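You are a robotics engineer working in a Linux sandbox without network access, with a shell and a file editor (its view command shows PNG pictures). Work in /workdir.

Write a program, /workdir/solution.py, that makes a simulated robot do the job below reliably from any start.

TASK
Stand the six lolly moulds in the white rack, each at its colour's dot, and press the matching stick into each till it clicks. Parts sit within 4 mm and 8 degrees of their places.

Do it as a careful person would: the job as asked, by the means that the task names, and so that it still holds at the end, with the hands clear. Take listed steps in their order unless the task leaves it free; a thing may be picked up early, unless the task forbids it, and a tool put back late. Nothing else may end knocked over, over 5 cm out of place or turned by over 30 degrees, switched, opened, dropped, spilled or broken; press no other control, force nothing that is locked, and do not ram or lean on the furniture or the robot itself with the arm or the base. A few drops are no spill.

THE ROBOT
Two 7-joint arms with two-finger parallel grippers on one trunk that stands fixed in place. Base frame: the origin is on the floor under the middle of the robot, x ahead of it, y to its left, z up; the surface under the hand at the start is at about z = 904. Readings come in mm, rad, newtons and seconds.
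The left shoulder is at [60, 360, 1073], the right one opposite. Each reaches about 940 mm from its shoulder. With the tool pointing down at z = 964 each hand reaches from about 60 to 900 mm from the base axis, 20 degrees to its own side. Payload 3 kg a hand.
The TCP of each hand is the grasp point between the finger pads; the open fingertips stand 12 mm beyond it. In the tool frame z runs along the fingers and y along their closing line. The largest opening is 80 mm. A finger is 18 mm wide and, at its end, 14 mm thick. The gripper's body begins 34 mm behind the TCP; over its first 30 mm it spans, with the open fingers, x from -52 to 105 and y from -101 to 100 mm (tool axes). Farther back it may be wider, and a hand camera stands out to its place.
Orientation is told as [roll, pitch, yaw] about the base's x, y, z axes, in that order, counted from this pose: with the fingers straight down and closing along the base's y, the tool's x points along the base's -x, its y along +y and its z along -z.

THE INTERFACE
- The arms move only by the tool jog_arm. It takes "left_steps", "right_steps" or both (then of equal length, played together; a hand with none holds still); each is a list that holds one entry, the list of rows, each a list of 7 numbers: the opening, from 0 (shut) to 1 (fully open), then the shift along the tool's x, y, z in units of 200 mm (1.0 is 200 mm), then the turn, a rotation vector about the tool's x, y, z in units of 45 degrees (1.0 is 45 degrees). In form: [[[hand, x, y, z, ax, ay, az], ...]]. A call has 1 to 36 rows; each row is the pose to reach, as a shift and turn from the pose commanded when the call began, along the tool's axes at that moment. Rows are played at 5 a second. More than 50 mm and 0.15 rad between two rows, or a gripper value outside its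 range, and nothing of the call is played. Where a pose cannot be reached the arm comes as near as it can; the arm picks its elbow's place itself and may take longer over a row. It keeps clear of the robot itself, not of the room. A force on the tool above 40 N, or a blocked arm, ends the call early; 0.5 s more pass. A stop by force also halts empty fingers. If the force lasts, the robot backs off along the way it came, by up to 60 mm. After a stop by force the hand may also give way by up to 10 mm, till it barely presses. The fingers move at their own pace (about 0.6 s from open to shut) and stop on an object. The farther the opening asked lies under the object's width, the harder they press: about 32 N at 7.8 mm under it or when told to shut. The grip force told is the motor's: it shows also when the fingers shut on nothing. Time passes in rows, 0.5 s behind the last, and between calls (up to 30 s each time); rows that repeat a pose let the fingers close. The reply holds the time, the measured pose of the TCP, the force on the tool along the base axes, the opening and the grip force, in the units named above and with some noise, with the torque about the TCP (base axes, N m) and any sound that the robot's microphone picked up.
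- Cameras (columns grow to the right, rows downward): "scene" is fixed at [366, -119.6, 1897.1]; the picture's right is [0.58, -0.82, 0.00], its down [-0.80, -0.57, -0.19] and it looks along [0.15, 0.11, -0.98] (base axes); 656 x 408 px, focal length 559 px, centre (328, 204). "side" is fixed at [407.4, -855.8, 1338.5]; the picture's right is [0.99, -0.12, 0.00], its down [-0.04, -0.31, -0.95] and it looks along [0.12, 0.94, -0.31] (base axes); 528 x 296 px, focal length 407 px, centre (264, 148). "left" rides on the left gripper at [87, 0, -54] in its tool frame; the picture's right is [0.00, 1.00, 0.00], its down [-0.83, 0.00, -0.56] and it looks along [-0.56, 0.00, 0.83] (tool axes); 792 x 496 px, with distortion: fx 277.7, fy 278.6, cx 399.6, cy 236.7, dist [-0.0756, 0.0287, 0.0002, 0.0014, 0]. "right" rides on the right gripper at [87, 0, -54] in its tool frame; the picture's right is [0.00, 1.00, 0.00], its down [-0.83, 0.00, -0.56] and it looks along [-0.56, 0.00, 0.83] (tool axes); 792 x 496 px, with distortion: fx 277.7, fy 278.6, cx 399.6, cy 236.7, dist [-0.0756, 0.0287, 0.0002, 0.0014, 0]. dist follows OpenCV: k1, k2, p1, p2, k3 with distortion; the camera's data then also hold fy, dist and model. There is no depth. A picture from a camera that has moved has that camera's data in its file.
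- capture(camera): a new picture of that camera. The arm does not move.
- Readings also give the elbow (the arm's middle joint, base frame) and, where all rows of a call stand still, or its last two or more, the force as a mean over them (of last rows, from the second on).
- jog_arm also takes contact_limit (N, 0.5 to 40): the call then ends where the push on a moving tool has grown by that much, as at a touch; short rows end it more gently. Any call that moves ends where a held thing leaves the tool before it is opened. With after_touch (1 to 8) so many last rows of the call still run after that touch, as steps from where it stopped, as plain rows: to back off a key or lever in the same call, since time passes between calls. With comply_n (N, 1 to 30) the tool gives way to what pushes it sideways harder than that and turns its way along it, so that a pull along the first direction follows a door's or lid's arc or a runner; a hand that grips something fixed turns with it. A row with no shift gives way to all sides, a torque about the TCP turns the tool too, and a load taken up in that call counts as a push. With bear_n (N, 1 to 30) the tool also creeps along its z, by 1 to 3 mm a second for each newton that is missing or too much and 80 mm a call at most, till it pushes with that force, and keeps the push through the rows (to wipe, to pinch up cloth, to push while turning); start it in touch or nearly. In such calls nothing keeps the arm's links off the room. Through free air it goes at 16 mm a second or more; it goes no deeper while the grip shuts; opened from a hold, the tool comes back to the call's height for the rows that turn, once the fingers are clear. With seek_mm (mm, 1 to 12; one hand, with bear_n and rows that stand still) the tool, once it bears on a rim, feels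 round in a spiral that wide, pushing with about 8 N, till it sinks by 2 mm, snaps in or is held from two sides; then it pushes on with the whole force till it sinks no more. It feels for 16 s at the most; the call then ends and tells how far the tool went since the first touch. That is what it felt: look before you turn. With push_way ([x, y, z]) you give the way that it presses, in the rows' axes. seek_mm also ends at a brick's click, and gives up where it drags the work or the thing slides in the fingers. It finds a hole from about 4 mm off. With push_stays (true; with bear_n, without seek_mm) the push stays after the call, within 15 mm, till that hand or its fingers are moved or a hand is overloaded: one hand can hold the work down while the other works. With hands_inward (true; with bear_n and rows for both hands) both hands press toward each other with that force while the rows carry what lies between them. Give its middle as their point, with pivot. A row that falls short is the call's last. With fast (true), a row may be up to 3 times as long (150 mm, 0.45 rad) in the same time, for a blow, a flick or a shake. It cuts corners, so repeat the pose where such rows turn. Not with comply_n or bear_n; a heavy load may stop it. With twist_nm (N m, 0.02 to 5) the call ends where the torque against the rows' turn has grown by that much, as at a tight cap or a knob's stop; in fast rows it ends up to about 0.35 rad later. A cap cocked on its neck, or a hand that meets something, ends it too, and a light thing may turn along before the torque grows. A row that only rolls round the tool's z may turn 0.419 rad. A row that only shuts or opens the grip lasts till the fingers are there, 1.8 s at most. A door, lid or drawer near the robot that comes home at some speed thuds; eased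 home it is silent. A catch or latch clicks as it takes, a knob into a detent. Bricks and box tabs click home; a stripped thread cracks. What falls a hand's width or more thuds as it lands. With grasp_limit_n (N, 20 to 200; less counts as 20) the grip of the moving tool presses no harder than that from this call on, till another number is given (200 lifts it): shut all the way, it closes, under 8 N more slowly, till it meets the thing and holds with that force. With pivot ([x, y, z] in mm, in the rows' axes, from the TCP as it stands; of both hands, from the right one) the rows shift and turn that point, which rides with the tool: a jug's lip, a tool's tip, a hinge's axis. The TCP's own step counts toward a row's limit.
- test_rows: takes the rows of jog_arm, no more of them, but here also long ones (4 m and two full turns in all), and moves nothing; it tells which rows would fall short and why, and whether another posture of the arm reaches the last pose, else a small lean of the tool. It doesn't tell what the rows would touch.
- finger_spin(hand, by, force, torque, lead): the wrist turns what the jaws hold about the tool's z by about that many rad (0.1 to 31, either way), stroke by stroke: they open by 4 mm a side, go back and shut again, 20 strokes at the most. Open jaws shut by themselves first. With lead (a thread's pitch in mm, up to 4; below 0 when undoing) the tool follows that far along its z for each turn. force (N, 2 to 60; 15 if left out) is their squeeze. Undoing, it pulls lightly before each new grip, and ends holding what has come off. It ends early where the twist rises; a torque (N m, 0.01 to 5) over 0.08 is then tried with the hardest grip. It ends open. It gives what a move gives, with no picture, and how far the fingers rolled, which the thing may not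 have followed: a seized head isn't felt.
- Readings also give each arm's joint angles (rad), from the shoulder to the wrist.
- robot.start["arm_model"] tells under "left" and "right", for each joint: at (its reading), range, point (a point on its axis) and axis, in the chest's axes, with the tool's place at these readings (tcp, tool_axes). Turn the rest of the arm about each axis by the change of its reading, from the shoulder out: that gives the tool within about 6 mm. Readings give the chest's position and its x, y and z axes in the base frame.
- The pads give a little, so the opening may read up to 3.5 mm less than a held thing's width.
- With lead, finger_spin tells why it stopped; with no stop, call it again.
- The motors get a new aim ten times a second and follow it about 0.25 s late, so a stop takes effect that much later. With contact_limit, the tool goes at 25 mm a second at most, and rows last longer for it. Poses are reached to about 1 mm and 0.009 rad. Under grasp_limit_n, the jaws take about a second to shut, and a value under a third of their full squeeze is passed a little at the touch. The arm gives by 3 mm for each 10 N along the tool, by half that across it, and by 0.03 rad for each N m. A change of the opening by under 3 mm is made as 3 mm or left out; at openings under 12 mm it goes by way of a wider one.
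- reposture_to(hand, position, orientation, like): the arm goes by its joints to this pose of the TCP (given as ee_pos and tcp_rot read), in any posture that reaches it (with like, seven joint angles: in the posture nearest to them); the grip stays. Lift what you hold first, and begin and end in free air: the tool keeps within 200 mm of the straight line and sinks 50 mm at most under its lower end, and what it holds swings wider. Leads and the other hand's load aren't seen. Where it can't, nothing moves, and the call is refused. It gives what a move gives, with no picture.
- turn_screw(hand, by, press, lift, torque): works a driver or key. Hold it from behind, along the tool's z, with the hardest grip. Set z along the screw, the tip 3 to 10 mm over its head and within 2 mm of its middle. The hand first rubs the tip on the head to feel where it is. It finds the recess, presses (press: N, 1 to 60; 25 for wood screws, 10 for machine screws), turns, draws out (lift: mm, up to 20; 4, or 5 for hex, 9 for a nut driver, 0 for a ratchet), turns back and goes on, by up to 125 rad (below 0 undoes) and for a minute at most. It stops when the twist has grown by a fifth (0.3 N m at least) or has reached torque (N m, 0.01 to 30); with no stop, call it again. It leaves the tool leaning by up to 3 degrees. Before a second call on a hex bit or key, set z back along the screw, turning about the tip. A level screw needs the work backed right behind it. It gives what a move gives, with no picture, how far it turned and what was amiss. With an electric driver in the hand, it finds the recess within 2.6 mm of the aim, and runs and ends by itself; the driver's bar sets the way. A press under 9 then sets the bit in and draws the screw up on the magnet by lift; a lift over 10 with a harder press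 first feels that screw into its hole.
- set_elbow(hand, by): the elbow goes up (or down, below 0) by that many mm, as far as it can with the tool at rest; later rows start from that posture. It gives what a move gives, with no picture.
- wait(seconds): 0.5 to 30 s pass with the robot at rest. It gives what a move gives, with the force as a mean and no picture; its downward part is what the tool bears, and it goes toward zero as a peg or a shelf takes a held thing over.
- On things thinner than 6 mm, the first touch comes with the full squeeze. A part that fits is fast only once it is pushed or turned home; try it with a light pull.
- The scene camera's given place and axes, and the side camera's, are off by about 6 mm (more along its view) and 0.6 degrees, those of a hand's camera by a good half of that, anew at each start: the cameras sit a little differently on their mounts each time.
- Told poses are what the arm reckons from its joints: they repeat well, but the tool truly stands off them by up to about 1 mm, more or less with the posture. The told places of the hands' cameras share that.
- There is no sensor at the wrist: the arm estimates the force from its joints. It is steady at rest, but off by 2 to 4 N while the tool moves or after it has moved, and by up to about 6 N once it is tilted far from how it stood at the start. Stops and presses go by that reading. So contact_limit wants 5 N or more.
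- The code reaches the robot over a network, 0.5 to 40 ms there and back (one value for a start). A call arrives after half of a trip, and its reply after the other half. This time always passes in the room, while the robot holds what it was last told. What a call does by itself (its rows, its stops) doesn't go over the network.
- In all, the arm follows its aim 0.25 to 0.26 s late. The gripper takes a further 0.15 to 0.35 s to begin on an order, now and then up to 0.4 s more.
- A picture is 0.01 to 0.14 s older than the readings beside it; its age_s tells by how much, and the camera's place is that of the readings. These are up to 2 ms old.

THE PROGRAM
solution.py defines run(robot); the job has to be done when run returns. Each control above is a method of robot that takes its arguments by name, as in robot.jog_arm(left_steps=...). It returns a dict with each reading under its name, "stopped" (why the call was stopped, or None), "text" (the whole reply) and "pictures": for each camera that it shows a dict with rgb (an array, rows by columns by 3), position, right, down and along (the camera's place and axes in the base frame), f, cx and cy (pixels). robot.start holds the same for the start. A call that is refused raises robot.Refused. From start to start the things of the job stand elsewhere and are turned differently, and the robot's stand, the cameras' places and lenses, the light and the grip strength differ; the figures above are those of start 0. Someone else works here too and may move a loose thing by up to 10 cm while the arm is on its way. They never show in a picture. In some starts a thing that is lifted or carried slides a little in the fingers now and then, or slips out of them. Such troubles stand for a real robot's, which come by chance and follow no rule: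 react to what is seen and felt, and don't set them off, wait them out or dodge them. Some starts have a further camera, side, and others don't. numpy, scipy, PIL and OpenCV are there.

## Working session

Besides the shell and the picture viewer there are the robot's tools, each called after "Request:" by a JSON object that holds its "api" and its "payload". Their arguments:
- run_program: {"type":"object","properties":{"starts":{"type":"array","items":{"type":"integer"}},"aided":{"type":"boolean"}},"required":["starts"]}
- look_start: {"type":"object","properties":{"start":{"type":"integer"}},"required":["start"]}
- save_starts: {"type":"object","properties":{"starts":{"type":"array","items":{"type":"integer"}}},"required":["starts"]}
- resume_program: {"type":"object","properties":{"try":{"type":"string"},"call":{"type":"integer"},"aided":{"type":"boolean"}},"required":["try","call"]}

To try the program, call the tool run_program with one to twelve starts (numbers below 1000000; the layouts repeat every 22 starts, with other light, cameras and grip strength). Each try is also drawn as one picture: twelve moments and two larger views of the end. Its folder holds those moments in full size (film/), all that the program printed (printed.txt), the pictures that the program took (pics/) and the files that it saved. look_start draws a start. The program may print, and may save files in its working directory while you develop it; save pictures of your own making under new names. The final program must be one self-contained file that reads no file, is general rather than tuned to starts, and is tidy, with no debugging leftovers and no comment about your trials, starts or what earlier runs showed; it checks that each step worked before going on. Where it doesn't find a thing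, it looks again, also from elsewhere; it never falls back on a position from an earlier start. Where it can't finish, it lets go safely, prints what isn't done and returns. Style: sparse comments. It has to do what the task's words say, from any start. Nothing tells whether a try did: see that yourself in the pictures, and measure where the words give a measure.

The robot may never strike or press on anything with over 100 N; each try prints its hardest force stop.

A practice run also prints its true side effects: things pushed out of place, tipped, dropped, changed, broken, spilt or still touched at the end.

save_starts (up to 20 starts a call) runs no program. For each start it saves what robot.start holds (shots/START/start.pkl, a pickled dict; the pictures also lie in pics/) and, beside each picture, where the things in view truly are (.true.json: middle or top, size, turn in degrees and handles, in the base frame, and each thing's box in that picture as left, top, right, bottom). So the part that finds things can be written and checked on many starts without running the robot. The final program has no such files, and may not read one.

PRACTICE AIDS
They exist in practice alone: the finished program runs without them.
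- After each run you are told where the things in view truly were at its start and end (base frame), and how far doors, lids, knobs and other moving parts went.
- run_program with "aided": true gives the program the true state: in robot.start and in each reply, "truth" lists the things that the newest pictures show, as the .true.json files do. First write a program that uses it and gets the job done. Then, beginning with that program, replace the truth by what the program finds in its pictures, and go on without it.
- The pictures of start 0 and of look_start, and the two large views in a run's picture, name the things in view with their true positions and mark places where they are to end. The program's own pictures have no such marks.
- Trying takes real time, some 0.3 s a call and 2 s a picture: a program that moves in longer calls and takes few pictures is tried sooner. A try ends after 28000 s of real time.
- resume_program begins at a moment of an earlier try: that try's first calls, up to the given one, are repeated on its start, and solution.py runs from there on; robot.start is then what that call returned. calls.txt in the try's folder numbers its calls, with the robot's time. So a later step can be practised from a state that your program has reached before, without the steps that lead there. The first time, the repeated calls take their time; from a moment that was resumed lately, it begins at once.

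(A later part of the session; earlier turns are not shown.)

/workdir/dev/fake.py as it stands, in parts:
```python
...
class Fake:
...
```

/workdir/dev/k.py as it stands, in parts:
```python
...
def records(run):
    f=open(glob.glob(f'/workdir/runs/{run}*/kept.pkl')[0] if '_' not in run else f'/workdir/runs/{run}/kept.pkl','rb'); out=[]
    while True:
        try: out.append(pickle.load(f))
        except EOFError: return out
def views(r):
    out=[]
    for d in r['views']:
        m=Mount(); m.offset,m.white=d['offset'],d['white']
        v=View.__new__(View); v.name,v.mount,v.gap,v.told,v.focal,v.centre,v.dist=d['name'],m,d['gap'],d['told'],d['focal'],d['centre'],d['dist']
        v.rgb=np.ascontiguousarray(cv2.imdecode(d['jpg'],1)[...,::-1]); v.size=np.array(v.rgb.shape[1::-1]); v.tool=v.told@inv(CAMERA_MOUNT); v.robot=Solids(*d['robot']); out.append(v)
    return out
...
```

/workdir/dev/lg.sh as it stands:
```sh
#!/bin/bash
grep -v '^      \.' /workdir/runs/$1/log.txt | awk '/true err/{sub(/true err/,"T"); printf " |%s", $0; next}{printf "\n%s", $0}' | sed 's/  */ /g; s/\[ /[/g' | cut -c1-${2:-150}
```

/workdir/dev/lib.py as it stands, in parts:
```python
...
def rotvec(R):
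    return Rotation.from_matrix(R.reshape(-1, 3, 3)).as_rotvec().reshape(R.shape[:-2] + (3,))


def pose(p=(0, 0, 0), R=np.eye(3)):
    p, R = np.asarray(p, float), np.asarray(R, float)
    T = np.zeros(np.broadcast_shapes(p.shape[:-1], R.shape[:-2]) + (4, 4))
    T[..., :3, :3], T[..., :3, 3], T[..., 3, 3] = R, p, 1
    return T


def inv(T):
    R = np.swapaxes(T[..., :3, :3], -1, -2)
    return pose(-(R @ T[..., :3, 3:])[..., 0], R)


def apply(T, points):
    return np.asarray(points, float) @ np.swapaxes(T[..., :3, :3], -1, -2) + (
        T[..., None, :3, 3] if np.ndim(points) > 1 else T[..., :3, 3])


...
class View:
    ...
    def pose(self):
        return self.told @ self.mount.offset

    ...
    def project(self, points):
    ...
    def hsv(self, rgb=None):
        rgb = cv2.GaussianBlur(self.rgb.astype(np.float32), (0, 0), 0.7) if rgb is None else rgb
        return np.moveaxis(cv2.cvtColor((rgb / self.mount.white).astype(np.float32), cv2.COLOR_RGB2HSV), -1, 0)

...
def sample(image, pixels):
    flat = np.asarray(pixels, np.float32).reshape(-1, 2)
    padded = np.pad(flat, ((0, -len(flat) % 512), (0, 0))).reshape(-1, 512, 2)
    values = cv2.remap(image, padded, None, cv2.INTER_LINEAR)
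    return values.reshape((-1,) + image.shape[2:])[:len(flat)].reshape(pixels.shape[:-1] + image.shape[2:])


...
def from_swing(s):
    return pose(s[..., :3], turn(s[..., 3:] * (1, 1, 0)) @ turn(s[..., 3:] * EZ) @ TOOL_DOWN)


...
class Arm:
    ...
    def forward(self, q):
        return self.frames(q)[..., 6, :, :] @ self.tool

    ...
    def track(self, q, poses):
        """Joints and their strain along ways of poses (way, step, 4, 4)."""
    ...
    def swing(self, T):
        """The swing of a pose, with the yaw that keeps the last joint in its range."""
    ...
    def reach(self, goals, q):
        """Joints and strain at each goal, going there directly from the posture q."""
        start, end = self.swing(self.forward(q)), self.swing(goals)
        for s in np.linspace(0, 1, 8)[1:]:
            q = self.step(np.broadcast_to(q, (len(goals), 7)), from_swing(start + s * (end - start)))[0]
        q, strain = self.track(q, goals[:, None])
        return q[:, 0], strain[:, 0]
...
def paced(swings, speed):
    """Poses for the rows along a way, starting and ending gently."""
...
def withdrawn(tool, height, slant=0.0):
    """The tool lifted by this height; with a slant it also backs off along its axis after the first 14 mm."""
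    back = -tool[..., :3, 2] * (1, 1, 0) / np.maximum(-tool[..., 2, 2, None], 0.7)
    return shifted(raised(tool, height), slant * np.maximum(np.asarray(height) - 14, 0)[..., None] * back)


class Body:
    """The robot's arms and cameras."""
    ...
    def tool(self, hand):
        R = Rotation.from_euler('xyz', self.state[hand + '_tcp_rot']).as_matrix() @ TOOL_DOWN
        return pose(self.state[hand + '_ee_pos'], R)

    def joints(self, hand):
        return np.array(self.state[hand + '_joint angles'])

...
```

```bash
cd /workdir && bash dev/lg.sh 014_start23 150 | grep -A1 'orange stick' | grep -v hover | tail -32; echo; grep -n -B14 -A26 'TROUBLE the fingers met' runs/014_start33/log.txt | cut -c1-190
```

```text
29 pressing? orange stick 16.3 16.6
63 take purple mould right cost 0.0 tilt 0 yaw 100 [0. 0. 30.] w 23.0 op 35
--
519 take orange stick left cost 16.9 tilt 37 yaw -84 [21.2 14.8 5.3] w 3.9 op 27
--
544 take orange stick right cost 12.9 tilt 52 yaw 86 [22.2 17. 5.3] w 3.9 op 20
--
564 take orange stick right cost 12.7 tilt 37 yaw 129 [24.1 14.8 5.3] w 3.9 op 20
--
589 take orange stick left cost 12.5 tilt 39 yaw -50 [22.9 -15.7 5.3] w 3.9 op 21
--
613 take orange stick left cost 13.1 tilt 30 yaw 102 [23.5 -13.5 5.3] w 3.9 op 25
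--
634 take orange stick left cost 15.6 tilt 6 yaw -140 [5. 0. 28.] w 12.0 op 24
--
662 take orange stick right cost 13.8 tilt 29 yaw 59 [22.8 15.4 5.3] w 3.9 op 21
--
686 take orange stick left cost 15.6 tilt 6 yaw -20 [5. 0. 28.] w 12.0 op 24
--
712 take orange stick right cost 13.4 tilt 26 yaw 58 [25.2 13.1 5.3] w 3.9 op 22
--
738 take orange stick left cost 12.4 tilt 42 yaw -114 [20.7 17.6 5.3] w 3.9 op 23

158-      . 301.5 r n1 [ 351.   86. 1009.] e[ 0.2  0.2 -0.1] F[0.1 0.5 2.7] g22.0  0.42
159-      . 305.7 r n18 [ 657. -232. 1086.] e[0.1 0.1 0.5] F[-2.2 -1.1  1.2] g22.0  
160-305   put goal cost 0.0 tilt 0 yaw 90 [ 656.9 -231.7  960.9]
161-305   hand 0.77 126 [-0.2  0.1  0.2 -0.2  0.   0.1]
162-        true err [ 0.4  0.5 -0.9] tilt 0/1
163-      . 310.7 r n15 [ 657. -233.  980.] e[ 0.  -0.2 12.1] F[-1.1  2.1  3.3] g22.0 stopped in row 15 (right hand): the force on the tool changed by as much as was asked; the 
164-310   lowered 0.1 0 0 [-1.1, 2.1, 3.3]
165-      . 311.6 r n1 [ 657. -233.  992.] e[-0.1  0.  -0.1] F[-1.3  2.1  3.2] g35.0  
166-      . 312.9 r n4 [ 657. -233. 1033.] e[-0.4 -0.6 -0.1] F[-0.7  2.8  2.2] g35.0  
167-      . 321.9 r n17 [ 829.   39. 1001.] e[ 0.7 -1.4 -0.6] F[-1.2  1.1  2.2] g59.3  
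168-321 take yellow mould right cost 17.0 tilt 34 yaw -169 [  0.  -15.1  28.9] w 39.0 op 59
169-321   hover 0.87 86 [ 0.8 -0.6 -0.2  0.1 -0.1 -0.4]
170-        true err [ 0.8 -1.  -0.3] tilt 88/88
171-      . 325.9 r n12 [865.  55. 930.] e[ 0.6  0.4 10.6] F[-0.3  2.2  2.5] g59.3  
172:325 TROUBLE the fingers met something on the way to the yellow mould
173-      . 327.0 r n1 [866.  55. 940.] e[-0.7  0.9  1.3] F[0.5 1.8 2.2] g65.0  
174-      . 328.6 r n5 [866.  55. 976.] e[ -1.   0. -10.] F[-1.3  1.4  1.7] g65.0  
175-328 TROUBLE the right hand did not arrive: None
176-      . 329.7 r n1 [865.  55. 966.] e[0. 0. 0.] F[-1.6  1.7  2. ] g71.1  
177-      . 331.8 r n12 [ 865.   55. 1090.] e[ -2.   -0.2 -50.2] F[-0.9  1.4  1.4] g71.1  
178-331 TROUBLE the right hand did not arrive: None
179-      . 332.7 r n1 [ 863.   55. 1040.] e[ 0.4 -0.8  0.5] F[-1.4  3.1  2.1] g77.1  
180-      . 333.9 r n6 [ 863.   55. 1087.] e[ -1.1  -1.3 -34.8] F[-0.5  1.6  2.8] g77.1  
181-333 TROUBLE the right hand did not arrive: None
182-      . 335.1 r n1 [ 862.   54. 1052.] e[ 0.1 -0.1  0. ] F[-0.4  1.5  2.7] g80.2  
183-      . 336.2 r n5 [ 862.   54. 1088.] e[ -1.6  -0.2 -23.1] F[-0.8  1.3  1.6] g80.2  
184-336 TROUBLE the right hand did not arrive: None
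185-      . 336.9 r n1 [ 860.   54. 1064.] e[ 0.2 -0.2  0. ] F[-0.7  1.3  1.4] g80.2  
186-      . 338.1 r n5 [ 860.   54. 1099.] e[ -1.5  -1.1 -23.2] F[-0.6  2.4  1.1] g80.2  
187-338 TROUBLE the right hand did not arrive: None
188-      . 344.2 r n28 [ 330. -430. 1194.] e[-1.9  1.8  0.6] F[ 0.  -0.1  2.5] g80.2  
189-      . 348.0 l n16 [ 715.   35. 1116.] e[ 0.2 -0.1 -0.1] F[-0.4  0.3 -0.4] g80.2  
190-      . 351.6 l n15 [ 727.   -3. 1109.] e[-0.3  1.6  0.9] F[-0.4  0.4 -0.1] g80.2  
191-      . drift 0.48 room 22 sway 8
192-      . 353.1 l n1 [ 727.   -2. 1109.] e[-0.3  0.6 -0.5] F[ 0.4 -1.1 -0.8] g80.2  0.01
193-      . 355.5 l n9 [ 633.   17. 1119.] e[-0.6 -0.3  0.1] F[-0.6 -0.1 -0.5] g80.2  
194-      . 358.4 l n11 [ 472.   44. 1154.] e[-0.2 -0.9  1. ] F[ 0.   0.  -0.1] g80.2  
195-      . 361.4 l n12 [ 330.  430. 1194.] e[-0.7  0.8  1.3] F[ 0.1  0.2 -0.1] g80.2  
196-      . 364.3 r n8 [ 472. -235. 1154.] e[-1.1  0.1  0.9] F[-0.3 -0.1  2. ] g80.2  
197-      . 367.1 r n11 [ 633. -208. 1119.] e[-1.  -0.2  0.7] F[-0.6  1.9  1.7] g80.2  
198-      . 369.4 r n9 [ 766. -166. 1109.] e[-0.3  0.8  1.5] F[-0.4  0.2  1.5] g80.2  
```

```bash
cd /workdir && bash dev/lg.sh 014_start39 150 | grep -A2 'green stick' | tail -42; echo; grep -n -B9 -A8 'TROUBLE' runs/014_start34/log.txt | cut -c1-190
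```

```text
492 take green stick left cost 4.2 tilt 26 yaw 177 [0. -6.9 25.8] w 18.0 op 31
492 hover 0.32 91 [0.1 0.7 -0.1 0. -0. 0.1] | T [0.2 0.3 1.1] tilt 102/102
492 TROUBLE the green stick is not where it was
521 survey [653.1 4.4 914.4] []
535 take green stick left cost 4.0 tilt 24 yaw 177 [0. -7.4 27.8] w 18.0 op 29
535 hover 0.31 95 [0.3 0.7 -0.1 0. 0. 0.1] | T [0.5 0.6 1. ] tilt 102/102
535 TROUBLE the green stick is not where it was
568 survey [652.9 4.3 914.4] []
576 take green stick right cost 4.2 tilt 26 yaw 174 [0. -8.7 25.1] w 18.0 op 31
576 hover 0.33 94 [1.2 0.3 -0.2 -0. 0. -0.1] | T [1.3 -0.1 0.9] tilt 102/102
576 TROUBLE the green stick is not where it was
612 survey [652.9 4.3 914.4] []
621 take green stick right cost 3.7 tilt 23 yaw 175 [0. -7.7 27.1] w 18.0 op 31
621 hover 0.30 97 [1. 0.3 -0.1 0. 0. -0. ] | T [1. 0. 0.9] tilt 102/102
621 TROUBLE the green stick is not where it was
657 survey [653. 4.3 914.4] []
666 take green stick right cost 4.6 tilt 22 yaw 173 [0. -8.5 29.2] w 18.0 op 31
666 hover 0.29 97 [0.5 0.3 -0.1 0. 0. -0.2] | T [0.8 -0.1 0.9] tilt 102/102
666 TROUBLE the green stick is not where it was
700 survey [653. 4.4 914.4] []
714 take green stick left cost 4.6 tilt 23 yaw -176 [0. -7.5 32.4] w 18.0 op 34
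714 hover 0.34 86 [-1.1 0.8 -0. 0. -0.1 -0.2] | T [-1.1 0.4 1. ] tilt 102/102
714 TROUBLE the green stick is not where it was
744 survey [653. 4.2 914.4] []
752 take green stick right cost 4.0 tilt 22 yaw 175 [0. -6.9 27.5] w 18.0 op 30
752 hover 0.37 98 [0.9 0.3 -0.2 0. 0. -0.3] | T [1.1 -0. 1. ] tilt 102/102
757 gap 18.0

122-      . 185.5 r n31 [327. -27. 969.] e[ 1.3  0.6 -0.6] F[-2.7 -0.7  0.7] g20.5  
123-185   put stop cost 5.9 tilt 6 yaw -141 [329.1 -25.  922.1]
124-185   hand 0.80 124 [-0.1 -0.   0.1  0.  -0.1  0.1]
125-        true err [-1.1 -1.  -0.3] tilt 88/89
126-      . 188.1 r n6 [327. -27. 930.] e[0.5 1.4 3.7] F[-0.2 -0.4  0.6] g20.5 stopped in row 6 (right hand): the force on the tool changed by as much as was asked; the  
127-      . 189.2 r n1 [328. -26. 934.] e[ 0.   0.  -0.1] F[-0.3 -0.4  0.5] g35.6  
128-      . 190.5 r n4 [328. -26. 975.] e[ 0.3 -0.1  0.3] F[-0.3  0.6 -1.2] g35.6  
129-      . 201.8 r n32 [ 330. -430. 1194.] e[-0.7  0.5  1. ] F[-0.2 -0.3 -0.5] g79.8  
130-      . 206.9 l n23 [287. -60. 970.] e[-3.9  5.8  9.1] F[ 1.8  0.3 -1. ] g34.6  
131:206 TROUBLE the left hand did not arrive: None
132-      . drift 1.04 room 30 sway 86
133-      . 209.9 l n12 [ 669.   -5. 1116.] e[-0.3  1.2 -0. ] F[ 0.3 -1.  -1.3] g80.1  
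134-      . drift 2.44 room -93 sway 389
135-      . 213.6 l n15 [ 690.  -63. 1109.] e[ 0.4 -0.6  0. ] F[ 0.7  0.9 -0.5] g80.1  
136-      . drift 2.60 room -109 sway 627
137-      . 216.6 l n12 [ 539.  -15. 1119.] e[-0.3 -0.2 -0.3] F[-0.1  0.7 -0.1] g80.1  
138-      . drift 1.13 room 30 sway 136
139-      . 219.1 l n10 [ 413.   -2. 1154.] e[ 0.7 -0.6  0.7] F[ 0.6  0.6 -1.4] g80.1  
--
272-411 take yellow stick right cost 5.4 tilt 17 yaw 91 [ 7.4  0.  33.2] w 12.0 op 24
273-411   hover 0.72 65 [ 0.1  0.   0.2  0.1 -0.2  0. ]
274-        true err [-0.5 -0.6 -0.1] tilt 80/81
275-      . 413.7 r n6 [ 495. -394.  940.] e[ 0.7  1.1 -0.2] F[-0.6  0.   0.4] g23.7  
276-      . 414.8 r n1 [ 495. -394.  940.] e[ 0.7  1.1 -0.1] F[-0.6  0.1  0.6] g11.4  
277-414   gap 11.4
278-      . 416.9 r n8 [ 496. -412. 1011.] e[1.1 1.7 0.1] F[-0.1 -0.1 -3.6] g11.4  
279-416   hand 0.73 28 [-0.4 -0.1  0.2  0.3 -0.4 -0.1]
280-        true err [ 0.1  0.3 -0.3] tilt 81/81
281:416 TROUBLE there is no free way with the yellow stick
282-      . 421.2 r n5 [ 498. -410. 1046.] e[-0.4 -0.2  0.1] F[ 1.7 -0.2 -2.6] g11.4  
283-      . 428.1 r n19 [ 498. -410.  904.] e[-0.3 -0.9 51.6] F[ 0.1 -0.2  0.3] g11.4 stopped in row 14 (right hand): the force on the tool changed by as much as was asked; the 
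284-      . 429.0 r n1 [ 497. -411.  956.] e[0. 0. 0.] F[0.1 0.  0. ] g24.4  
285-      . 430.3 r n4 [ 497. -411.  991.] e[-0.4  0.2  0. ] F[ 0.1  0.1 -3.4] g24.4  
286-      . 433.9 r n15 [ 330. -430. 1194.] e[0.1 0.4 0.3] F[ 1.2  1.6 -0.8] g80.1  
287-      . drift 2.67 room -44 sway 266
288-      . 437.6 l n16 [ 664.    2. 1116.] e[-1.2 -0.3 -0.4] F[0.8 0.  0.3] g79.6  
289-      . drift 0.97 room 6 sway 43
```

```bash
cd /workdir && cat dev/k.py dev/k2.py; OMP_NUM_THREADS=1 python3 dev/k2.py 014_start39:492,576,752 014_start33:321; bash dev/lg.sh 014_start23 150 | sed -n '/^519 take/,/^686/p'
```

```text
"""Replay of kept records."""
import sys; sys.path.insert(0,'/workdir/dev')
from lib import *
import glob
from geo import tile
def records(run):
    f=open(glob.glob(f'/workdir/runs/{run}*/kept.pkl')[0] if '_' not in run else f'/workdir/runs/{run}/kept.pkl','rb'); out=[]
    while True:
        try: out.append(pickle.load(f))
        except EOFError: return out
def views(r):
    out=[]
    for d in r['views']:
        m=Mount(); m.offset,m.white=d['offset'],d['white']
        v=View.__new__(View); v.name,v.mount,v.gap,v.told,v.focal,v.centre,v.dist=d['name'],m,d['gap'],d['told'],d['focal'],d['centre'],d['dist']
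        v.rgb=np.ascontiguousarray(cv2.imdecode(d['jpg'],1)[...,::-1]); v.size=np.array(v.rgb.shape[1::-1]); v.tool=v.told@inv(CAMERA_MOUNT); v.robot=Solids(*d['robot']); out.append(v)
    return out
def scene(r):
    sc=Scene(r['rack']); sc.kitchen,sc.slots=r['kitchen'],r['slots']
    for p,T in zip(sc.parts,r['parts']): p.T=T
    return sc
def crop(v,sc,part,Ts,size=420,mm=75):
    P=Ts[0][:3,3]; c=v.project(P); rr=mm*v.focal[0]/norm(v.local(P)); k=size/2/rr
    M=np.array([[k,0,-(c[0]-rr)*k],[0,k,-(c[1]-rr)*k]])
    im=cv2.warpAffine(np.ascontiguousarray(v.rgb[...,::-1]),M,(size,size),flags=cv2.INTER_CUBIC)
    for T,col in zip(Ts,((255,255,255),(0,255,0),(255,0,255))):
        p,_=outline(v,part.shape.pieces,T,3); sh=v.shows(p,sc.obstacles(part))
        for q,s in zip(v.project(p),sh): cv2.circle(im,tuple(np.round(M[:,:2]@q+M[:,2]).astype(int)),1 if s else 0,col,-1)
    return im
if __name__=='__main__':
    R=records(sys.argv[1]); ims=[]
    for t in sys.argv[2:]:
        for r in R:
            if int(r['time'])==int(t) and r['part'] is not None:
                sc=scene(r); v=views(r)[0]; im=crop(v,sc,sc.parts[r['part']],[r['T']]); cv2.putText(im,t+' '+r['kind'],(5,15),0,.5,(0,255,255),1); ims.append(im)
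    cv2.imwrite('/workdir/v/a.png',tile(ims,min(3,len(ims))))
"""in-hand overlays: white = fit, green = previous hold"""
from k import *
ims=[]
for a in sys.argv[1:]:
    run,ts=a.split(':'); R=records(run)
    for t in ts.split(','):
        for i,r in enumerate(R):
            if int(r['time'])==int(t) and r['kind'] in('hand','hover'):
                sc=scene(r); v=views(r)[0]; p=sc.parts[r['part']]
                prev=v.tool@inv(r['load'][1]) if r['kind']=='hand' else p.T
                im=crop(v,sc,p,[r['T'],prev],mm=60); cv2.putText(im,run[-2:]+' '+t+' '+r['kind'],(5,15),0,.5,(0,255,255),1); ims.append(im)
cv2.imwrite('/workdir/v/a.png',tile(ims,min(3,len(ims))))
519 take orange stick left cost 16.9 tilt 37 yaw -84 [21.2 14.8 5.3] w 3.9 op 27
519 hover 0.52 112 [0.5 -0.2 0.1 0.1 -0. -0.1] | T [0.3 -0.7 0.6] tilt 111/111
522 gap 5.1
524 hand 0.54 80 [-4.3 -0.4 -1.8 0.3 -5.7 1.3] | T [0.1 0.8 0.5] tilt 125/124
529 put stop cost 15.5 tilt 23 yaw -87 [379.8 -95. 927.7]
529 hand 0.72 77 [-0.6 0. 0.4 0. -0. 0.1] | T [0.6 -0.2 0.4] tilt 111/111
544 take orange stick right cost 12.9 tilt 52 yaw 86 [22.2 17. 5.3] w 3.9 op 20
544 hover 0.81 116 [-0.8 -0.7 -0. -0. -0.1 -1.7] | T [-0.1 0.3 0.7] tilt 111/111
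548 gap 3.9
550 hand 0.80 128 [0.7 -0.1 1.2 0.1 0.5 1. ] | T [0.1 -1.3 1.9] tilt 113/111
555 put stop cost 16.0 tilt 49 yaw 122 [379.9 25. 927.7]
555 hand 0.84 128 [-0.1 -0. 0. 0.1 0. -0.1] | T [-0.2 -1.1 1.2] tilt 111/110
564 take orange stick right cost 12.7 tilt 37 yaw 129 [24.1 14.8 5.3] w 3.9 op 20
564 hover 0.80 124 [-1.5 1.2 0. 0.2 -0.1 1.6] | T [-0.6 0.2 0.7] tilt 111/111
568 gap 3.9
569 hand 0.82 155 [0.1 0.2 2.2 -0.1 -1. 0.2] | T [0. -0.3 -0.2] tilt 114/113
573 put stop cost 15.6 tilt 34 yaw 125 [379.9 25. 927.7]
573 hand 0.83 155 [-0.2 -0. 0.1 0.2 -0.1 0. ] | T [-0. -0.7 -0.1] tilt 112/111
589 take orange stick left cost 12.5 tilt 39 yaw -50 [22.9 -15.7 5.3] w 3.9 op 21
589 hover 0.78 113 [-0.7 0.7 0. -0. -0. 0.4] | T [-0.9 0.7 0.7] tilt 111/111
592 gap 3.9
594 hand 0.82 133 [-0.8 -0.2 2.1 0.3 -3.5 -0.6] | T [0.2 0.5 0.2] tilt 113/113
598 put stop cost 15.7 tilt 38 yaw -74 [379.9 25. 927.7]
598 hand 0.83 131 [-0.1 0. 0.2 0. -0.1 -0.1] | T [-0.4 0.1 -0.3] tilt 111/111
613 take orange stick left cost 13.1 tilt 30 yaw 102 [23.5 -13.5 5.3] w 3.9 op 25
613 hover 0.67 128 [0.4 -0.2 -0.3 0.1 -0.1 -0.6] | T [0.3 -0.2 0.4] tilt 111/111
616 gap 4.2
618 hand 0.77 127 [-1.1 0.7 2.6 -1.3 -0.3 0.1] | T [0.1 0.9 -0.3] tilt 110/110
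622 put stop cost 15.6 tilt 30 yaw 134 [379.9 25. 927.7]
622 hand 0.75 125 [-0.3 -0. 0.4 0. -0.1 0. ] | T [-0.1 1.1 -0.7] tilt 111/111
634 take orange stick left cost 15.6 tilt 6 yaw -140 [5. 0. 28.] w 12.0 op 24
634 hover 0.64 113 [-0.6 -0.2 -0.2 0.1 0.1 0.8] | T [-0.7 -0.2 0.5] tilt 111/111
638 gap 11.4
640 hand 0.77 168 [0.2 0.2 0.7 -0.1 -0.4 0.3] | T [0.2 -0.3 -1. ] tilt 111/111
647 put stop cost 15.3 tilt 6 yaw -30 [379.8 -95. 927.7]
647 hand 0.78 170 [0.2 -0.1 -0.5 0.1 0. -0. ] | T [0.2 0.2 -0.6] tilt 111/111
662 take orange stick right cost 13.8 tilt 29 yaw 59 [22.8 15.4 5.3] w 3.9 op 21
662 hover 0.81 137 [-0.1 -0.4 -0.3 0.2 0.4 1.3] | T [-0.4 -0.4 0.4] tilt 111/111
666 gap 4.5
667 hand 0.75 130 [0.3 -1.6 2.8 3.4 1.7 0. ] | T [-0.4 0.2 0.8] tilt 109/109
672 put stop cost 15.6 tilt 31 yaw 67 [379.9 25. 927.7]
672 hand 0.76 130 [0.1 0.1 -0. -0.1 0. -0.1] | T [-0.6 -0. 0.4] tilt 111/111
686 take orange stick left cost 15.6 tilt 6 yaw -20 [5. 0. 28.] w 12.0 op 24
```

View /workdir/v/a.png

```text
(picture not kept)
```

```bash
cd /workdir && sed -n 1,293p src/c_view.py
```

```text
# ---------------------------------------------------------------- pictures

CAMERA_MOUNT = pose((86.6, 0, -54.1), frame((-0.5615, 0, 0.8275), EY))
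MOUNT_SPREAD = np.array([2.3, 2.3, 4, 0.004, 0.004, 0.004])
# Where each colour lies in hue (degrees) and saturation (percent); gloss pales a colour and shade deepens it.
TINT_AREAS = (((-14, 34), (6, 34), (12, 75), (7, 120), (-14, 120)),
              ((9, 35), (22, 35), (25, 50), (29.5, 68), (33, 120), (8, 120), (13, 75)),
              ((44, 30), (68, 30), (68, 120), (33, 120), (39, 68), (41.5, 50)),
              ((85, 34), (145, 34), (145, 120), (85, 120)),
              ((196, 32), (236, 32), (236, 120), (196, 120)),
              ((247, 26), (309, 26), (309, 120), (247, 120)))
TINT_TABLES = [cv2.GaussianBlur(cv2.fillPoly(np.zeros((121, 720), np.float32),
                                             [np.int32((np.array(area) + (30, 0)) * (2, 1))], 1), (0, 0), 2.5, None, 4)
               for area in TINT_AREAS]


class Mount:
    """What has been measured of a camera: its offset from the told place, and its white."""

    def __init__(self):
        self.offset, self.white = np.eye(4), np.ones(3)


class View:
    """A picture with its camera, and the parts of the robot that may hide things in it."""

    def __init__(self, name, picture, mount, robot, gap=0.0):
        self.name, self.rgb, self.mount, self.gap = name, np.asarray(picture['rgb']), mount, gap
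        self.told = pose(picture['position'], frame(picture['along'], picture['right']))
        self.focal = np.array([picture['f'], picture.get('fy', picture['f'])])
        self.centre = np.array([picture['cx'], picture['cy']])
        self.dist = np.asarray(picture.get('dist', np.zeros(5)), float)
        self.size = np.array(self.rgb.shape[1::-1])
        self.tool = self.told @ inv(CAMERA_MOUNT)
        self.robot = robot + (fingers(gap) + HAND).at(self.tool) if name in HANDS else robot

    @property
    def pose(self):
        return self.told @ self.mount.offset

    def local(self, points):
        T = self.pose
        return (np.asarray(points, float) - T[:3, 3]) @ T[:3, :3]

    def project(self, points):
        local = self.local(points)
        depth = np.maximum(local[..., 2], 1e-3)
        x, y = local[..., 0] / depth, local[..., 1] / depth
        k1, k2, p1, p2, k3 = self.dist
        r = np.minimum(x * x + y * y, 5.0)
        g = 1 + r * (k1 + r * (k2 + r * k3))
        return np.stack([x * g + 2 * p1 * x * y + p2 * (r + 2 * x * x),
                         y * g + 2 * p2 * x * y + p1 * (r + 2 * y * y)], -1) * self.focal + self.centre

    def inside(self, pixels, border=0):
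        return ((pixels >= border) & (pixels <= self.size - 1 - border)).all(-1)

    def shows(self, points, solids):
        return self.inside(self.project(points), 4) & ~(self.robot + solids).hide(self.pose[:3, 3], points)

    def hsv(self, rgb=None):
        rgb = cv2.GaussianBlur(self.rgb.astype(np.float32), (0, 0), 0.7) if rgb is None else rgb
        return np.moveaxis(cv2.cvtColor((rgb / self.mount.white).astype(np.float32), cv2.COLOR_RGB2HSV), -1, 0)

    def shades(self):
        return np.log(cv2.GaussianBlur(self.rgb.astype(np.float32), (0, 0), 0.8) + 14)

    def darkness(self):
        return 1.5 * (6 - self.shades.max(-1))

    def tints(self):
        """For each of the six colours, how surely each pixel has it."""
        hue, saturation, value = self.hsv()
        column, line, lit = (hue + 30) % 360 * 2, saturation * 100, np.clip((value - 6) / 16, 0, 1)
        return [cv2.remap(table, column, line, cv2.INTER_LINEAR) * lit for table in TINT_TABLES]


def sample(image, pixels):
    flat = np.asarray(pixels, np.float32).reshape(-1, 2)
    padded = np.pad(flat, ((0, -len(flat) % 512), (0, 0))).reshape(-1, 512, 2)
    values = cv2.remap(image, padded, None, cv2.INTER_LINEAR)
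    return values.reshape((-1,) + image.shape[2:])[:len(flat)].reshape(pixels.shape[:-1] + image.shape[2:])


def outline(view, pieces, T, spacing=5.0):
    """Points on the silhouette of a thing made of convex pieces, and its outward normals in the picture."""
    hulls = []
    for piece in pieces:
        corners = apply(T, piece)
        local = view.local(corners)
        if local[:, 2].min() > 15:
            flat = (local[:, :2] / local[:, 2:] * view.focal).astype(np.float32)
            order = cv2.convexHull(flat, returnPoints=False)[:, 0]
            order = np.r_[order, order[0]]
            sides = np.diff(flat[order], axis=0)
            hulls.append((corners[order], flat[order], unit(sides[:, ::-1] * (1, -1)), norm(sides)))
    points, normals = [np.zeros((0, 3))], [np.zeros((0, 2))]
    for k, (corners, flat, outward, lengths) in enumerate(hulls):
        along = np.r_[0, np.cumsum(lengths)]
        marks = np.arange(spacing / 2, along[-1], max(spacing, along[-1] / 150))
        side = np.searchsorted(along, marks) - 1
        share = ((marks - along[side]) / lengths[side])[:, None]
        beside = flat[side] + share * (flat[side + 1] - flat[side]) + 2 * outward[side]
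        free = np.ones(len(side), bool)
        for _, other, other_outward, _ in hulls[:k] + hulls[k + 1:]:
            free &= (beside @ other_outward.T > (other[:-1] * other_outward).sum(1)).any(1)
        points.append((corners[side] + share * (corners[side + 1] - corners[side]))[free])
        normals.append(outward[side][free])
    return np.vstack(points), np.vstack(normals)


def find_edges(view, pixels, normals, belongs, reach, run):
    """How far out (px) along each normal the thing ends, and how clearly.

    The map `belongs` fails where a face is glossy, so smooth stretches up to `run` px long count as the thing's too.
    """
    def line(image, steps):
        return sample(image, pixels[:, None] + steps[..., None] * normals[:, None]).astype(np.float32)

    span = int(np.ceil(reach))
    steps = np.arange(-span - 3 - int(run), span + 4)
    shades, own = line(view.shades, steps), line(belongs, steps)
    rough = np.cumsum(3 * np.maximum(norm(np.diff(shades, axis=1, prepend=shades[:, :1])) - 0.04, 0) + 0.01, 1)
    joined = np.exp(np.maximum.accumulate(np.log(own + 1e-6) + rough, 1) - rough)
    last = lambda values, shift: values[:, len(steps) - 2 * span - 4 + shift:len(steps) - 3 + shift]
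    jump = norm(last(shades, 2) - last(shades, -2) + last(shades, 1) - last(shades, -1)) / 2
    fall = (np.clip((jump - 0.06) / 0.16, 0, 1) * jump / (ndimage.maximum_filter1d(jump, 5) + 1e-6)
            * (np.maximum(last(joined, -2), last(joined, -3)) - (last(own, 2) + last(own, 3)) / 2))
    best = (fall * (1 - 0.5 * np.abs(np.arange(-span, span + 1)) / reach)).argmax(1)
    colours = line(view.rgb, best[:, None] - span + np.arange(-2.75, 3, 0.5))
    change = colours[:, :2].mean(1) - colours[:, -2:].mean(1)
    share = ((colours - colours[:, -2:].mean(1)[:, None]) @ change[..., None])[..., 0] / (norm(change) ** 2 + 1)[:, None]
    offsets = best - span - 3 + np.clip((share - 0.15) / 0.7, 0, 1).sum(1) / 2
    clear = np.clip(fall[np.arange(len(best)), best] * 2.5 - 0.4, 0, 1)
    return offsets, clear * view.inside(pixels + offsets[:, None] * normals, 3)


class Edges:
    """The edges found in a picture near the expected outline of a thing."""

    def __init__(self, view, points, normals, belongs, reach, run=0):
        self.view, self.points = view, points
        pixels, scale = view.project(points), view.focal[0] / np.median(norm(view.local(points)))
        self.offsets, self.weights = find_edges(view, pixels, normals, belongs, max(3, reach * scale), run * scale)
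        self.slopes = ((view.project(points[:, None] + 0.01 * np.eye(3)) - pixels[:, None]) * normals[:, None]).sum(-1) * 100

    def by_motion(self, T):
        """How the outline shifts when the thing makes a small motion with the frame T."""
        slopes = self.slopes @ T[:3, :3]
        return np.c_[slopes, np.cross(apply(inv(T), self.points), slopes)]


def robust_step(rows, offsets, weights, x, spread, scale):
    """The step that explains most offsets, for unknowns now at x and expected within `spread` of zero."""
    step = np.zeros(len(x))
    for width in (4, 2, 1, 1):
        w = weights / (1 + ((offsets - rows @ step) / (scale * width)) ** 2) ** 2 / (2 * scale) ** 2
        step = np.linalg.solve(rows.T @ (rows * w[:, None]) + np.diag(spread ** -2.0),
                               rows.T @ (w * offsets) - x / spread ** 2)
    return step


Fit = collections.namedtuple('Fit', 'T agreement seen')


def refine(edges_at, T, spread, axes, reaches):
    """The pose near T that suits the edges best, the share of the outline that they confirm, and its length."""
    x, best = np.zeros(6), Fit(T, 0.0, 0)
    for reach in reaches:
        found = edges_at(best.T, reach)
        if not found:
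            return Fit(T, 0.0, 0)
        rows = np.vstack([e.by_motion(axes @ pose(x[:3])) for e in found])
        offsets, weights = np.concatenate([e.offsets for e in found]), np.concatenate([e.weights for e in found])
        step = robust_step(rows, offsets, weights, x, np.array(spread, float), 0.6 + reach / 4)
        x += step
        confirmed = weights * np.exp(-((offsets - rows @ step) / 1.6) ** 2)
        moved = axes @ small(x) @ inv(axes) @ T
        best = Fit(pose(moved[:3, 3], turn(rotvec(moved[:3, :3]))), confirmed.sum() / (len(weights) + 8), len(weights))
    return best


# ---------------------------------------------------------------- the rack

def dot_candidates(view, height):
    """Round coloured spots on white in the plane at this height."""
    step = 1.5
    points = grid(np.arange(250, 1000, step), np.arange(-600, 600, step), [height])[:, :, 0]
    flat = sample(view.rgb, view.project(points)).astype(np.float32)
    white = np.log(flat.min(-1) + 12)
    tint = np.log(flat.max(-1) + 12) - white
    radius = norm(grid(*[np.arange(-8, 9) * step] * 2))
    disc, ring = (radius < 5.5), (radius > 8.5) & (radius < 10.6)
    mean = lambda image, k: cv2.filter2D(image, -1, (k / k.sum()).astype(np.float32))
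    spread = np.sqrt(np.maximum(mean(white ** 2, ring) - mean(white, ring) ** 2, 0))
    score = np.minimum(mean(tint, disc) - mean(tint, ring), mean(white, ring) - mean(white, disc)) - spread
    score[mean(tint, ring) > 0.55] = 0
    peaks = (score == ndimage.maximum_filter(score, 9)) & (score > 0.12)
    order = np.argsort(-score[peaks])[:40]
    return points[peaks][order]


def find_rack(views):
    """Rough pose of the rack's foot, from the row of dots in any of the pictures."""
    best, best_score = None, 0
    for view in views:
        spots = dot_candidates(view, COUNTER_HEIGHT + BOARD_THICKNESS + RACK_TOP)
        for a, b in itertools.combinations(spots, 2):
            if abs(norm(b - a) - PITCH) > 5:
                continue
            for first in range(5):
                row = a + np.outer(np.arange(6) - first, b - a)
                gaps = norm(row[:, None] - spots)
                seen = gaps.min(1) < 7
                score = seen.sum() - gaps.min(1)[seen].mean() / 10 + 0.5 * (view.name in HANDS)
                if seen.all() and score > best_score:
                    best, best_score = (view, spots[gaps.argmin(1)]), score
    if best is None:
        return None
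    view, row = best
    across = unit(np.cross(row[-1] - row[0], EZ))
    bars = (row[1:] + row[:-1]) / 2
    sides = [sample(view.rgb, view.project(bars + s * 28 * across)).min(-1).mean() for s in (1, -1)]
    across *= 1 if sides[0] > sides[1] else -1
    return pose(row.mean(0) - DOT_X * across - RACK_TOP * EZ, frame(EZ, across))


def rack_edges(view, rack, solids, reach):
    _, saturation, value = view.hsv()
    found = []
    for pieces, belongs in ((DOTS, np.minimum(saturation * 2.5, 1)),
                            (PLATE, np.clip(1 - saturation * 3, 0, 1) * np.minimum(value / 110, 1))):
        points, normals = outline(view, pieces, rack, 3 if pieces is DOTS else 8)
        shown = view.shows(points, solids)
        if shown.any():
            found.append(Edges(view, points[shown], normals[shown], belongs, reach))
    return found


def pad_edges(view, reach):
    pieces = [PAD * (1, side, 1) + side * view.gap / 2 * EY for side in (1, -1)]
    points, normals = outline(view, pieces, view.tool, 4)
    outer = np.abs(apply(inv(view.tool), points)[:, 1]) > view.gap / 2 + 4
    return Edges(view, points[outer], normals[outer], view.darkness, reach)


def calibrate(views, rack, solids):
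    """Fit the rack's pose together with the cameras' offsets on their mounts."""
    mounts = list({view.name: view.mount for view in views}.items())
    spread = np.r_[30, 30, 1, 0.001, 0.001, 0.1,
                   np.concatenate([MOUNT_SPREAD * (1 if name in HANDS else 2) for name, _ in mounts])]
    x = np.zeros(len(spread))
    for reach in (12, 12, 8, 5, 3, 2, 1, 1):
        rows, found = [], []
        for view in views:
            column = 6 + 6 * [name for name, _ in mounts].index(view.name)
            on_rack = rack_edges(view, rack @ small(x[:6]), solids, reach)
            for edges in on_rack + ([pad_edges(view, reach)] if view.name in HANDS else []):
                block = np.zeros((len(edges.points), len(x)))
                block[:, :6] = edges.by_motion(rack) * (edges in on_rack)
                block[:, column:column + 6] = -edges.by_motion(view.pose)
                rows.append(block)
                found.append(edges)
        x += robust_step(np.vstack(rows), np.concatenate([e.offsets for e in found]),
                         np.concatenate([e.weights for e in found]), x, spread, 0.4 + reach / 4)
        for (_, mount), offset in zip(mounts, x[6:].reshape(-1, 6)):
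            mount.offset = small(offset)
    return rack @ small(x[:6])


def balance_white(views, rack, solids):
    points = apply(rack, grid([-28, -20], SLOT_Y[1:] - PITCH / 2, [RACK_TOP + 0.5]).reshape(-1, 3))
    for mount in {view.mount for view in views}:
        whites = np.vstack([sample(view.rgb, view.project(points))[view.shows(points, solids)]
                            for view in views if view.mount is mount])
        if len(whites):
            mount.white = np.median(whites, 0) / np.median(whites, 0).mean()


def read_dots(views, rack, solids):
    """For each colour the slot whose dot has it."""
    dots, votes = apply(rack, grid([DOT_X], SLOT_Y, [RACK_TOP + 0.5]).reshape(-1, 3)), np.zeros((6, 6))
    for view in views:
        votes += np.stack([sample(tint, view.project(dots)) for tint in view.tints]) * view.shows(dots, solids)
    colours, slots = linear_sum_assignment(-votes)
    return slots if (votes[colours, slots] > 0.5).sum() >= 5 else None
```

```bash
cd /workdir && cat > dev/t_j2.py <<'E'
from k import *
import fake
np.set_printoptions(precision=2,suppress=True,linewidth=200)
b=Body(fake.Fake(11)); print(b.arms['right'].low,b.arms['right'].high)
R=records('014_start33')
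for r in R:
    if r['kind']=='hover' and r['part']==2:
        q=np.array(r['state']['right_joint angles']); a=b.arms['right']; print(r['time'],q,np.array(r['state']['left_joint angles']))
        T=a.forward(q); print(T[:3,3], a.reach(T[None],a.rest))
        if r['time']<330:
            way=np.array([pose(p,T[:3,:3]) for p in ([865,55,944],[865,55,930],[865,55,976],[865,55,1040],[865,55,1090])]); print(a.track(q,way[None]))
R=records('014_start34')
for r in R:
    if 160<r['time']<460 and r['kind']!='check': print(int(r['time']),r['kind'],np.array(r['state']['left_joint angles']),np.array(r['state']['right_joint angles']))
r=[r for r in records('014_start39') if r['kind']=='hover' and int(r['time'])==492][0]; v=views(r)[0]
pts=apply(r['T'],[(15,-8,7.3),(-15,-8,7.3),(15,8,7.3),(-15,8,7.3),(0,0,47),(0,6,30),(0,-6,30)]); h=np.stack(v.hsv(),-1); print(sample(np.ascontiguousarray(h),v.project(pts)), v.mount.white)
E
OMP_NUM_THREADS=1 python3 dev/t_j2.py; sed -n '/^185 /,/^206/p' runs/014_start34/log.txt | cut -c1-150 | head -3; grep -n 'take orange mould' runs/014_start33/log.txt runs/014_start34/log.txt | head; bash dev/lg.sh 014_start33 | grep -A4 'take yellow mould' | tail -22
```

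```text
[-2.86 -1.73 -2.86  0.1  -2.86 -0.58 -3.65] [2.86 1.73 2.86 3.04 2.86 3.12 2.08]
321.9 [ 0.23  0.92  0.4   1.12 -0.51  0.58 -2.62] [-0.02 -0.91 -0.15  2.5  -0.12  1.55 -0.1 ]
[ 829.75   37.26 1000.4 ] (array([[ 0.49,  0.87, -0.01,  1.14, -0.02,  0.53, -2.85]]), array([0.]))
(array([[[ 0.34,  1.26,  0.38,  0.62, -0.48,  0.71, -2.72],
        [ 0.34,  1.3 ,  0.38,  0.59, -0.48,  0.7 , -2.72],
        [ 0.34,  1.23,  0.39,  0.59, -0.47,  0.77, -2.73],
        [ 0.36,  1.18,  0.38,  0.53, -0.43,  0.88, -2.76],
        [ 0.45,  1.27,  0.3 ,  0.21, -0.32,  1.06, -2.84]]]), array([[1.01,  inf,  inf,  inf,  inf]]))
385.6 [ 0.36  0.81  0.18  1.2  -0.24  0.62 -2.61] [-0.08 -0.91 -0.11  2.51 -0.09  1.54 -0.14]
[ 811.31   35.74 1017.1 ] (array([[ 0.5 ,  0.8 , -0.02,  1.2 , -0.02,  0.6 , -2.71]]), array([0.]))
427.3 [ 0.49  0.52  0.89  1.89 -0.93  1.59 -0.53] [-0.08 -0.91 -0.11  2.51 -0.09  1.54 -0.14]
[324.67 114.05 958.55] (array([[ 0.45,  0.56,  0.95,  1.88, -0.96,  1.62, -0.51]]), array([0.]))
456.4 [-0.49  0.17  1.51  2.2  -0.21  0.94 -1.13] [-0.08 -0.91 -0.11  2.51 -0.09  1.54 -0.14]
[ 350.5    83.8  1014.77] (array([[ 0.73,  0.01,  0.26,  2.21, -0.  ,  0.92, -1.28]]), array([0.]))
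167 hand [-0.35 -0.9   0.06  2.51  0.04  1.53 -0.31] [ 0.07  0.19 -0.13  1.99  0.13  0.69  1.58]
185 hand [-0.35 -0.9   0.06  2.51  0.04  1.53 -0.31] [ 1.19 -0.26 -0.3   2.67 -0.16  0.61 -2.81]
235 survey [-0.09 -0.91 -0.1   2.51 -0.08  1.54 -0.15] [-0.26  0.19  0.41  1.73 -0.08  1.24 -1.58]
267 hover [-0.43 -0.98  1.55  2.32  0.58  1.06  1.4 ] [ 0.   -0.92 -0.16  2.51 -0.13  1.54 -0.1 ]
273 hand [-0.45 -0.99  1.57  2.33  0.61  1.03  1.39] [ 0.   -0.92 -0.16  2.51 -0.13  1.54 -0.1 ]
290 hand [-0.82 -0.91  1.74  2.11 -0.87 -0.28 -1.38] [ 0.   -0.92 -0.16  2.51 -0.13  1.54 -0.1 ]
305 hover [-1.23 -0.69  2.16  1.55  0.59  1.22  0.14] [ 0.   -0.92 -0.16  2.51 -0.13  1.54 -0.1 ]
310 hand [-1.24 -0.69  2.18  1.55  0.59  1.22  0.13] [ 0.   -0.92 -0.16  2.51 -0.13  1.54 -0.1 ]
314 hand [-1.79 -0.6   2.21  1.43  0.48  1.34 -1.16] [ 0.   -0.92 -0.16  2.51 -0.13  1.54 -0.1 ]
329 hover [-2.33  1.2   2.56  2.46 -0.55  1.78  0.45] [ 0.54 -0.22 -0.12  2.4  -0.04  0.96 -1.13]
335 hand [-2.33  1.2   2.56  2.46 -0.55  1.78  0.45] [ 0.54 -0.25 -0.11  2.35 -0.04  1.04 -1.13]
337 hand [-2.33  1.2   2.56  2.46 -0.55  1.78  0.45] [ 0.45  0.01 -0.21  1.97  0.    1.16 -1.33]
348 hover [-2.33  1.2   2.56  2.46 -0.55  1.78  0.45] [ 0.56 -0.14 -0.04  2.31 -0.    0.97 -1.06]
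353 hand [-2.33  1.2   2.56  2.46 -0.55  1.78  0.45] [ 0.55 -0.18 -0.03  2.26 -0.01  1.06 -1.04]
356 hand [-2.33  1.2   2.56  2.46 -0.55  1.78  0.45] [ 0.46 -0.03 -0.31  2.   -0.02  1.17 -1.42]
367 hover [-2.33  1.2   2.56  2.46 -0.55  1.78  0.45] [ 0.64 -0.06 -0.02  2.22  0.    0.97 -0.96]
373 hand [-2.33  1.2   2.56  2.46 -0.55  1.78  0.45] [ 0.62 -0.08 -0.01  2.17 -0.01  1.06 -0.95]
375 hand [-2.33  1.2   2.56  2.46 -0.55  1.78  0.45] [ 0.48  0.06 -0.15  1.92  0.01  1.16 -1.24]
385 hover [-2.33  1.2   2.56  2.46 -0.55  1.78  0.45] [ 0.44 -0.28 -0.13  2.45 -0.04  0.96 -1.24]
391 hand [-2.33  1.2   2.56  2.46 -0.55  1.78  0.45] [ 0.44 -0.31 -0.12  2.39 -0.04  1.06 -1.23]
393 hand [-2.33  1.2   2.56  2.46 -0.55  1.78  0.45] [ 0.54  0.28  0.04  1.59 -0.02  1.28 -0.99]
411 hover [-2.33  1.2   2.56  2.46 -0.55  1.78  0.45] [ 0.25 -0.15 -0.43  2.5   0.3   0.89 -1.96]
416 hand [-2.33  1.2   2.56  2.46 -0.55  1.78  0.45] [ 0.22 -0.21 -0.42  2.45  0.24  0.98 -1.92]
[[ 82.97   0.71  54.47]
 [ 87.93   0.74  51.98]
 [ 72.28   0.7   33.67]
 [ 74.29   0.72  30.1 ]
 [ 79.16   0.68  45.78]
 [131.42   0.18 213.83]
 [142.33   0.13 227.25]] [1.06 1.   0.94]
185   put stop cost 5.9 tilt 6 yaw -141 [329.1 -25.  922.1]
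185   hand 0.80 124 [-0.1 -0.   0.1  0.  -0.1  0.1]
        true err [-1.1 -1.  -0.3] tilt 88/89
runs/014_start33/log.txt:53:120 take orange mould right cost 2.9 tilt 17 yaw -92 [-1.2  0.  28.1] w 23.0 op 40
runs/014_start34/log.txt:112:159 take orange mould right cost 10.2 tilt 16 yaw -98 [12.3  0.   4.9] w 23.0 op 46
runs/014_start34/log.txt:154:267 take orange mould left cost 4.3 tilt 28 yaw 40 [ 0.  0. 30.] w 23.0 op 35
runs/014_start34/log.txt:172:305 take orange mould left cost 0.0 tilt 0 yaw -40 [ 0.  0. 30.] w 23.0 op 35
321 hover 0.87 86 [0.8 -0.6 -0.2 0.1 -0.1 -0.4] | T [0.8 -1. -0.3] tilt 88/88
325 TROUBLE the fingers met something on the way to the yellow mould
328 TROUBLE the right hand did not arrive: None
331 TROUBLE the right hand did not arrive: None
--
385 take yellow mould right cost 17.0 tilt 31 yaw -176 [0. -13.9 17. ] w 39.0 op 56
385 hover 0.86 81 [1.2 -0.5 -0.1 0.1 -0.1 -0.3] | T [1.1 -1.2 -0.2] tilt 88/88
392 gap 38.4
394 hand 0.63 142 [-1.6 -0.6 1.3 -3.2 -0.9 2.5] | T [0.3 0.3 -2. ] tilt 88/88
410 put stop cost 7.8 tilt 29 yaw -47 [350.6 84.4 913.9]
--
427 take yellow mould right cost 4.5 tilt 43 yaw 130 [0. -8.5 21. ] w 39.0 op 51
427 hover 0.92 110 [1. 1.5 -0.1 0. 0. 0.2] | T [1.6 -0.2 -0.1] tilt 88/88
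431 gap 37.6
433 hand 0.85 132 [-0.1 0. 0.3 -0. -0. 0.1] | T [1.8 -0.7 -0.7] tilt 88/88
442 put stop cost 3.6 tilt 45 yaw -140 [350.6 84.4 943.8]
--
456 take yellow mould right cost 0.0 tilt 0 yaw 130 [0. 0. 30.] w 23.0 op 35
456 hover 0.70 105 [1.5 1.1 -0.1 -0. -0. 0.7] | T [1. 0.4 -0.3] tilt 0/0
459 gap 22.0
461 hand 0.69 126 [-0.4 -0.1 0.4 -0.1 0.5 -0. ] | T [-0.2 1. -1. ] tilt 1/0
465 put goal cost 0.0 tilt 1 yaw 90 [656.5 -69.7 961. ]
```

```bash
cd /workdir && grep -n -E ' (20[0-9]|19[0-9])\.[0-9]' runs/014_start34/calls.txt | cut -c1-260 | head -8; grep -E ' 32[0-9]\.[0-9]' runs/014_start33/calls.txt | cut -c1-260 | head -6; ls runs/014_start34; head -3 runs/014_start34/calls.txt | cut -c1-300; grep -rn "test_rows" dev/*.py runs/*/printed.txt | head -3
```

```text
89:89 190.5 s jog_arm
90:90 201.8 s jog_arm
91:91 206.9 s jog_arm
92:92 209.9 s jog_arm
93:93 209.9 s capture
115 321.9 s jog_arm
116 321.9 s capture
117 325.9 s jog_arm
118 327.0 s jog_arm
119 328.6 s jog_arm
120 329.7 s jog_arm
calls.txt
film
film.png
kept.pkl
log.txt
pics
printed.txt
solution.py
1 2.3 s jog_arm
2 3.8 s reposture_to
3 7.2 s jog_arm
```

```bash
cd /workdir && cp dev/lib.py /tmp/lib_now.py && cat /tmp/lib_now.py > solution.py && cat >> solution.py <<'E'

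def run(robot):
    import time
    b=Body(robot); np.set_printoptions(precision=2,suppress=True)
    def test(hand,poses):
        steps = inv(b.aims[hand]) @ poses
        steps = np.c_[np.full(len(poses), .5), steps[:, :3, 3] / 200, rotvec(steps[:, :3, :3]) / (np.pi / 4)]
        t=time.time(); r=robot.test_rows(**{hand+'_steps':[steps.tolist()]}); print('%.1f s'%(time.time()-t),{k:v for k,v in r.items() if k not in ('pictures',)})
    if b.tool('right')[0,3]>800:
        T=b.tool('right'); G=pose((865,55,930),T[:3,:3]); test('right',withdrawn(G,np.array([60,40,25,14,7,0]),1.))
        test('right',withdrawn(G,np.array([60,50]),1.))
    else:
        print(b.joints('left'))
        for yaw in (-50,130):
            G=from_swing(np.array([287,-60,970,.47,-.57,np.radians(yaw)])); print(G[:3,2])
            a=b.arms['left']; way=paced(np.linspace(a.swing(b.tool('left')),a.swing(G),50),1); print(a.track(b.joints('left'),way[None])[0][0,-1]); test('left',way)
E
```

```text
(no output)
```

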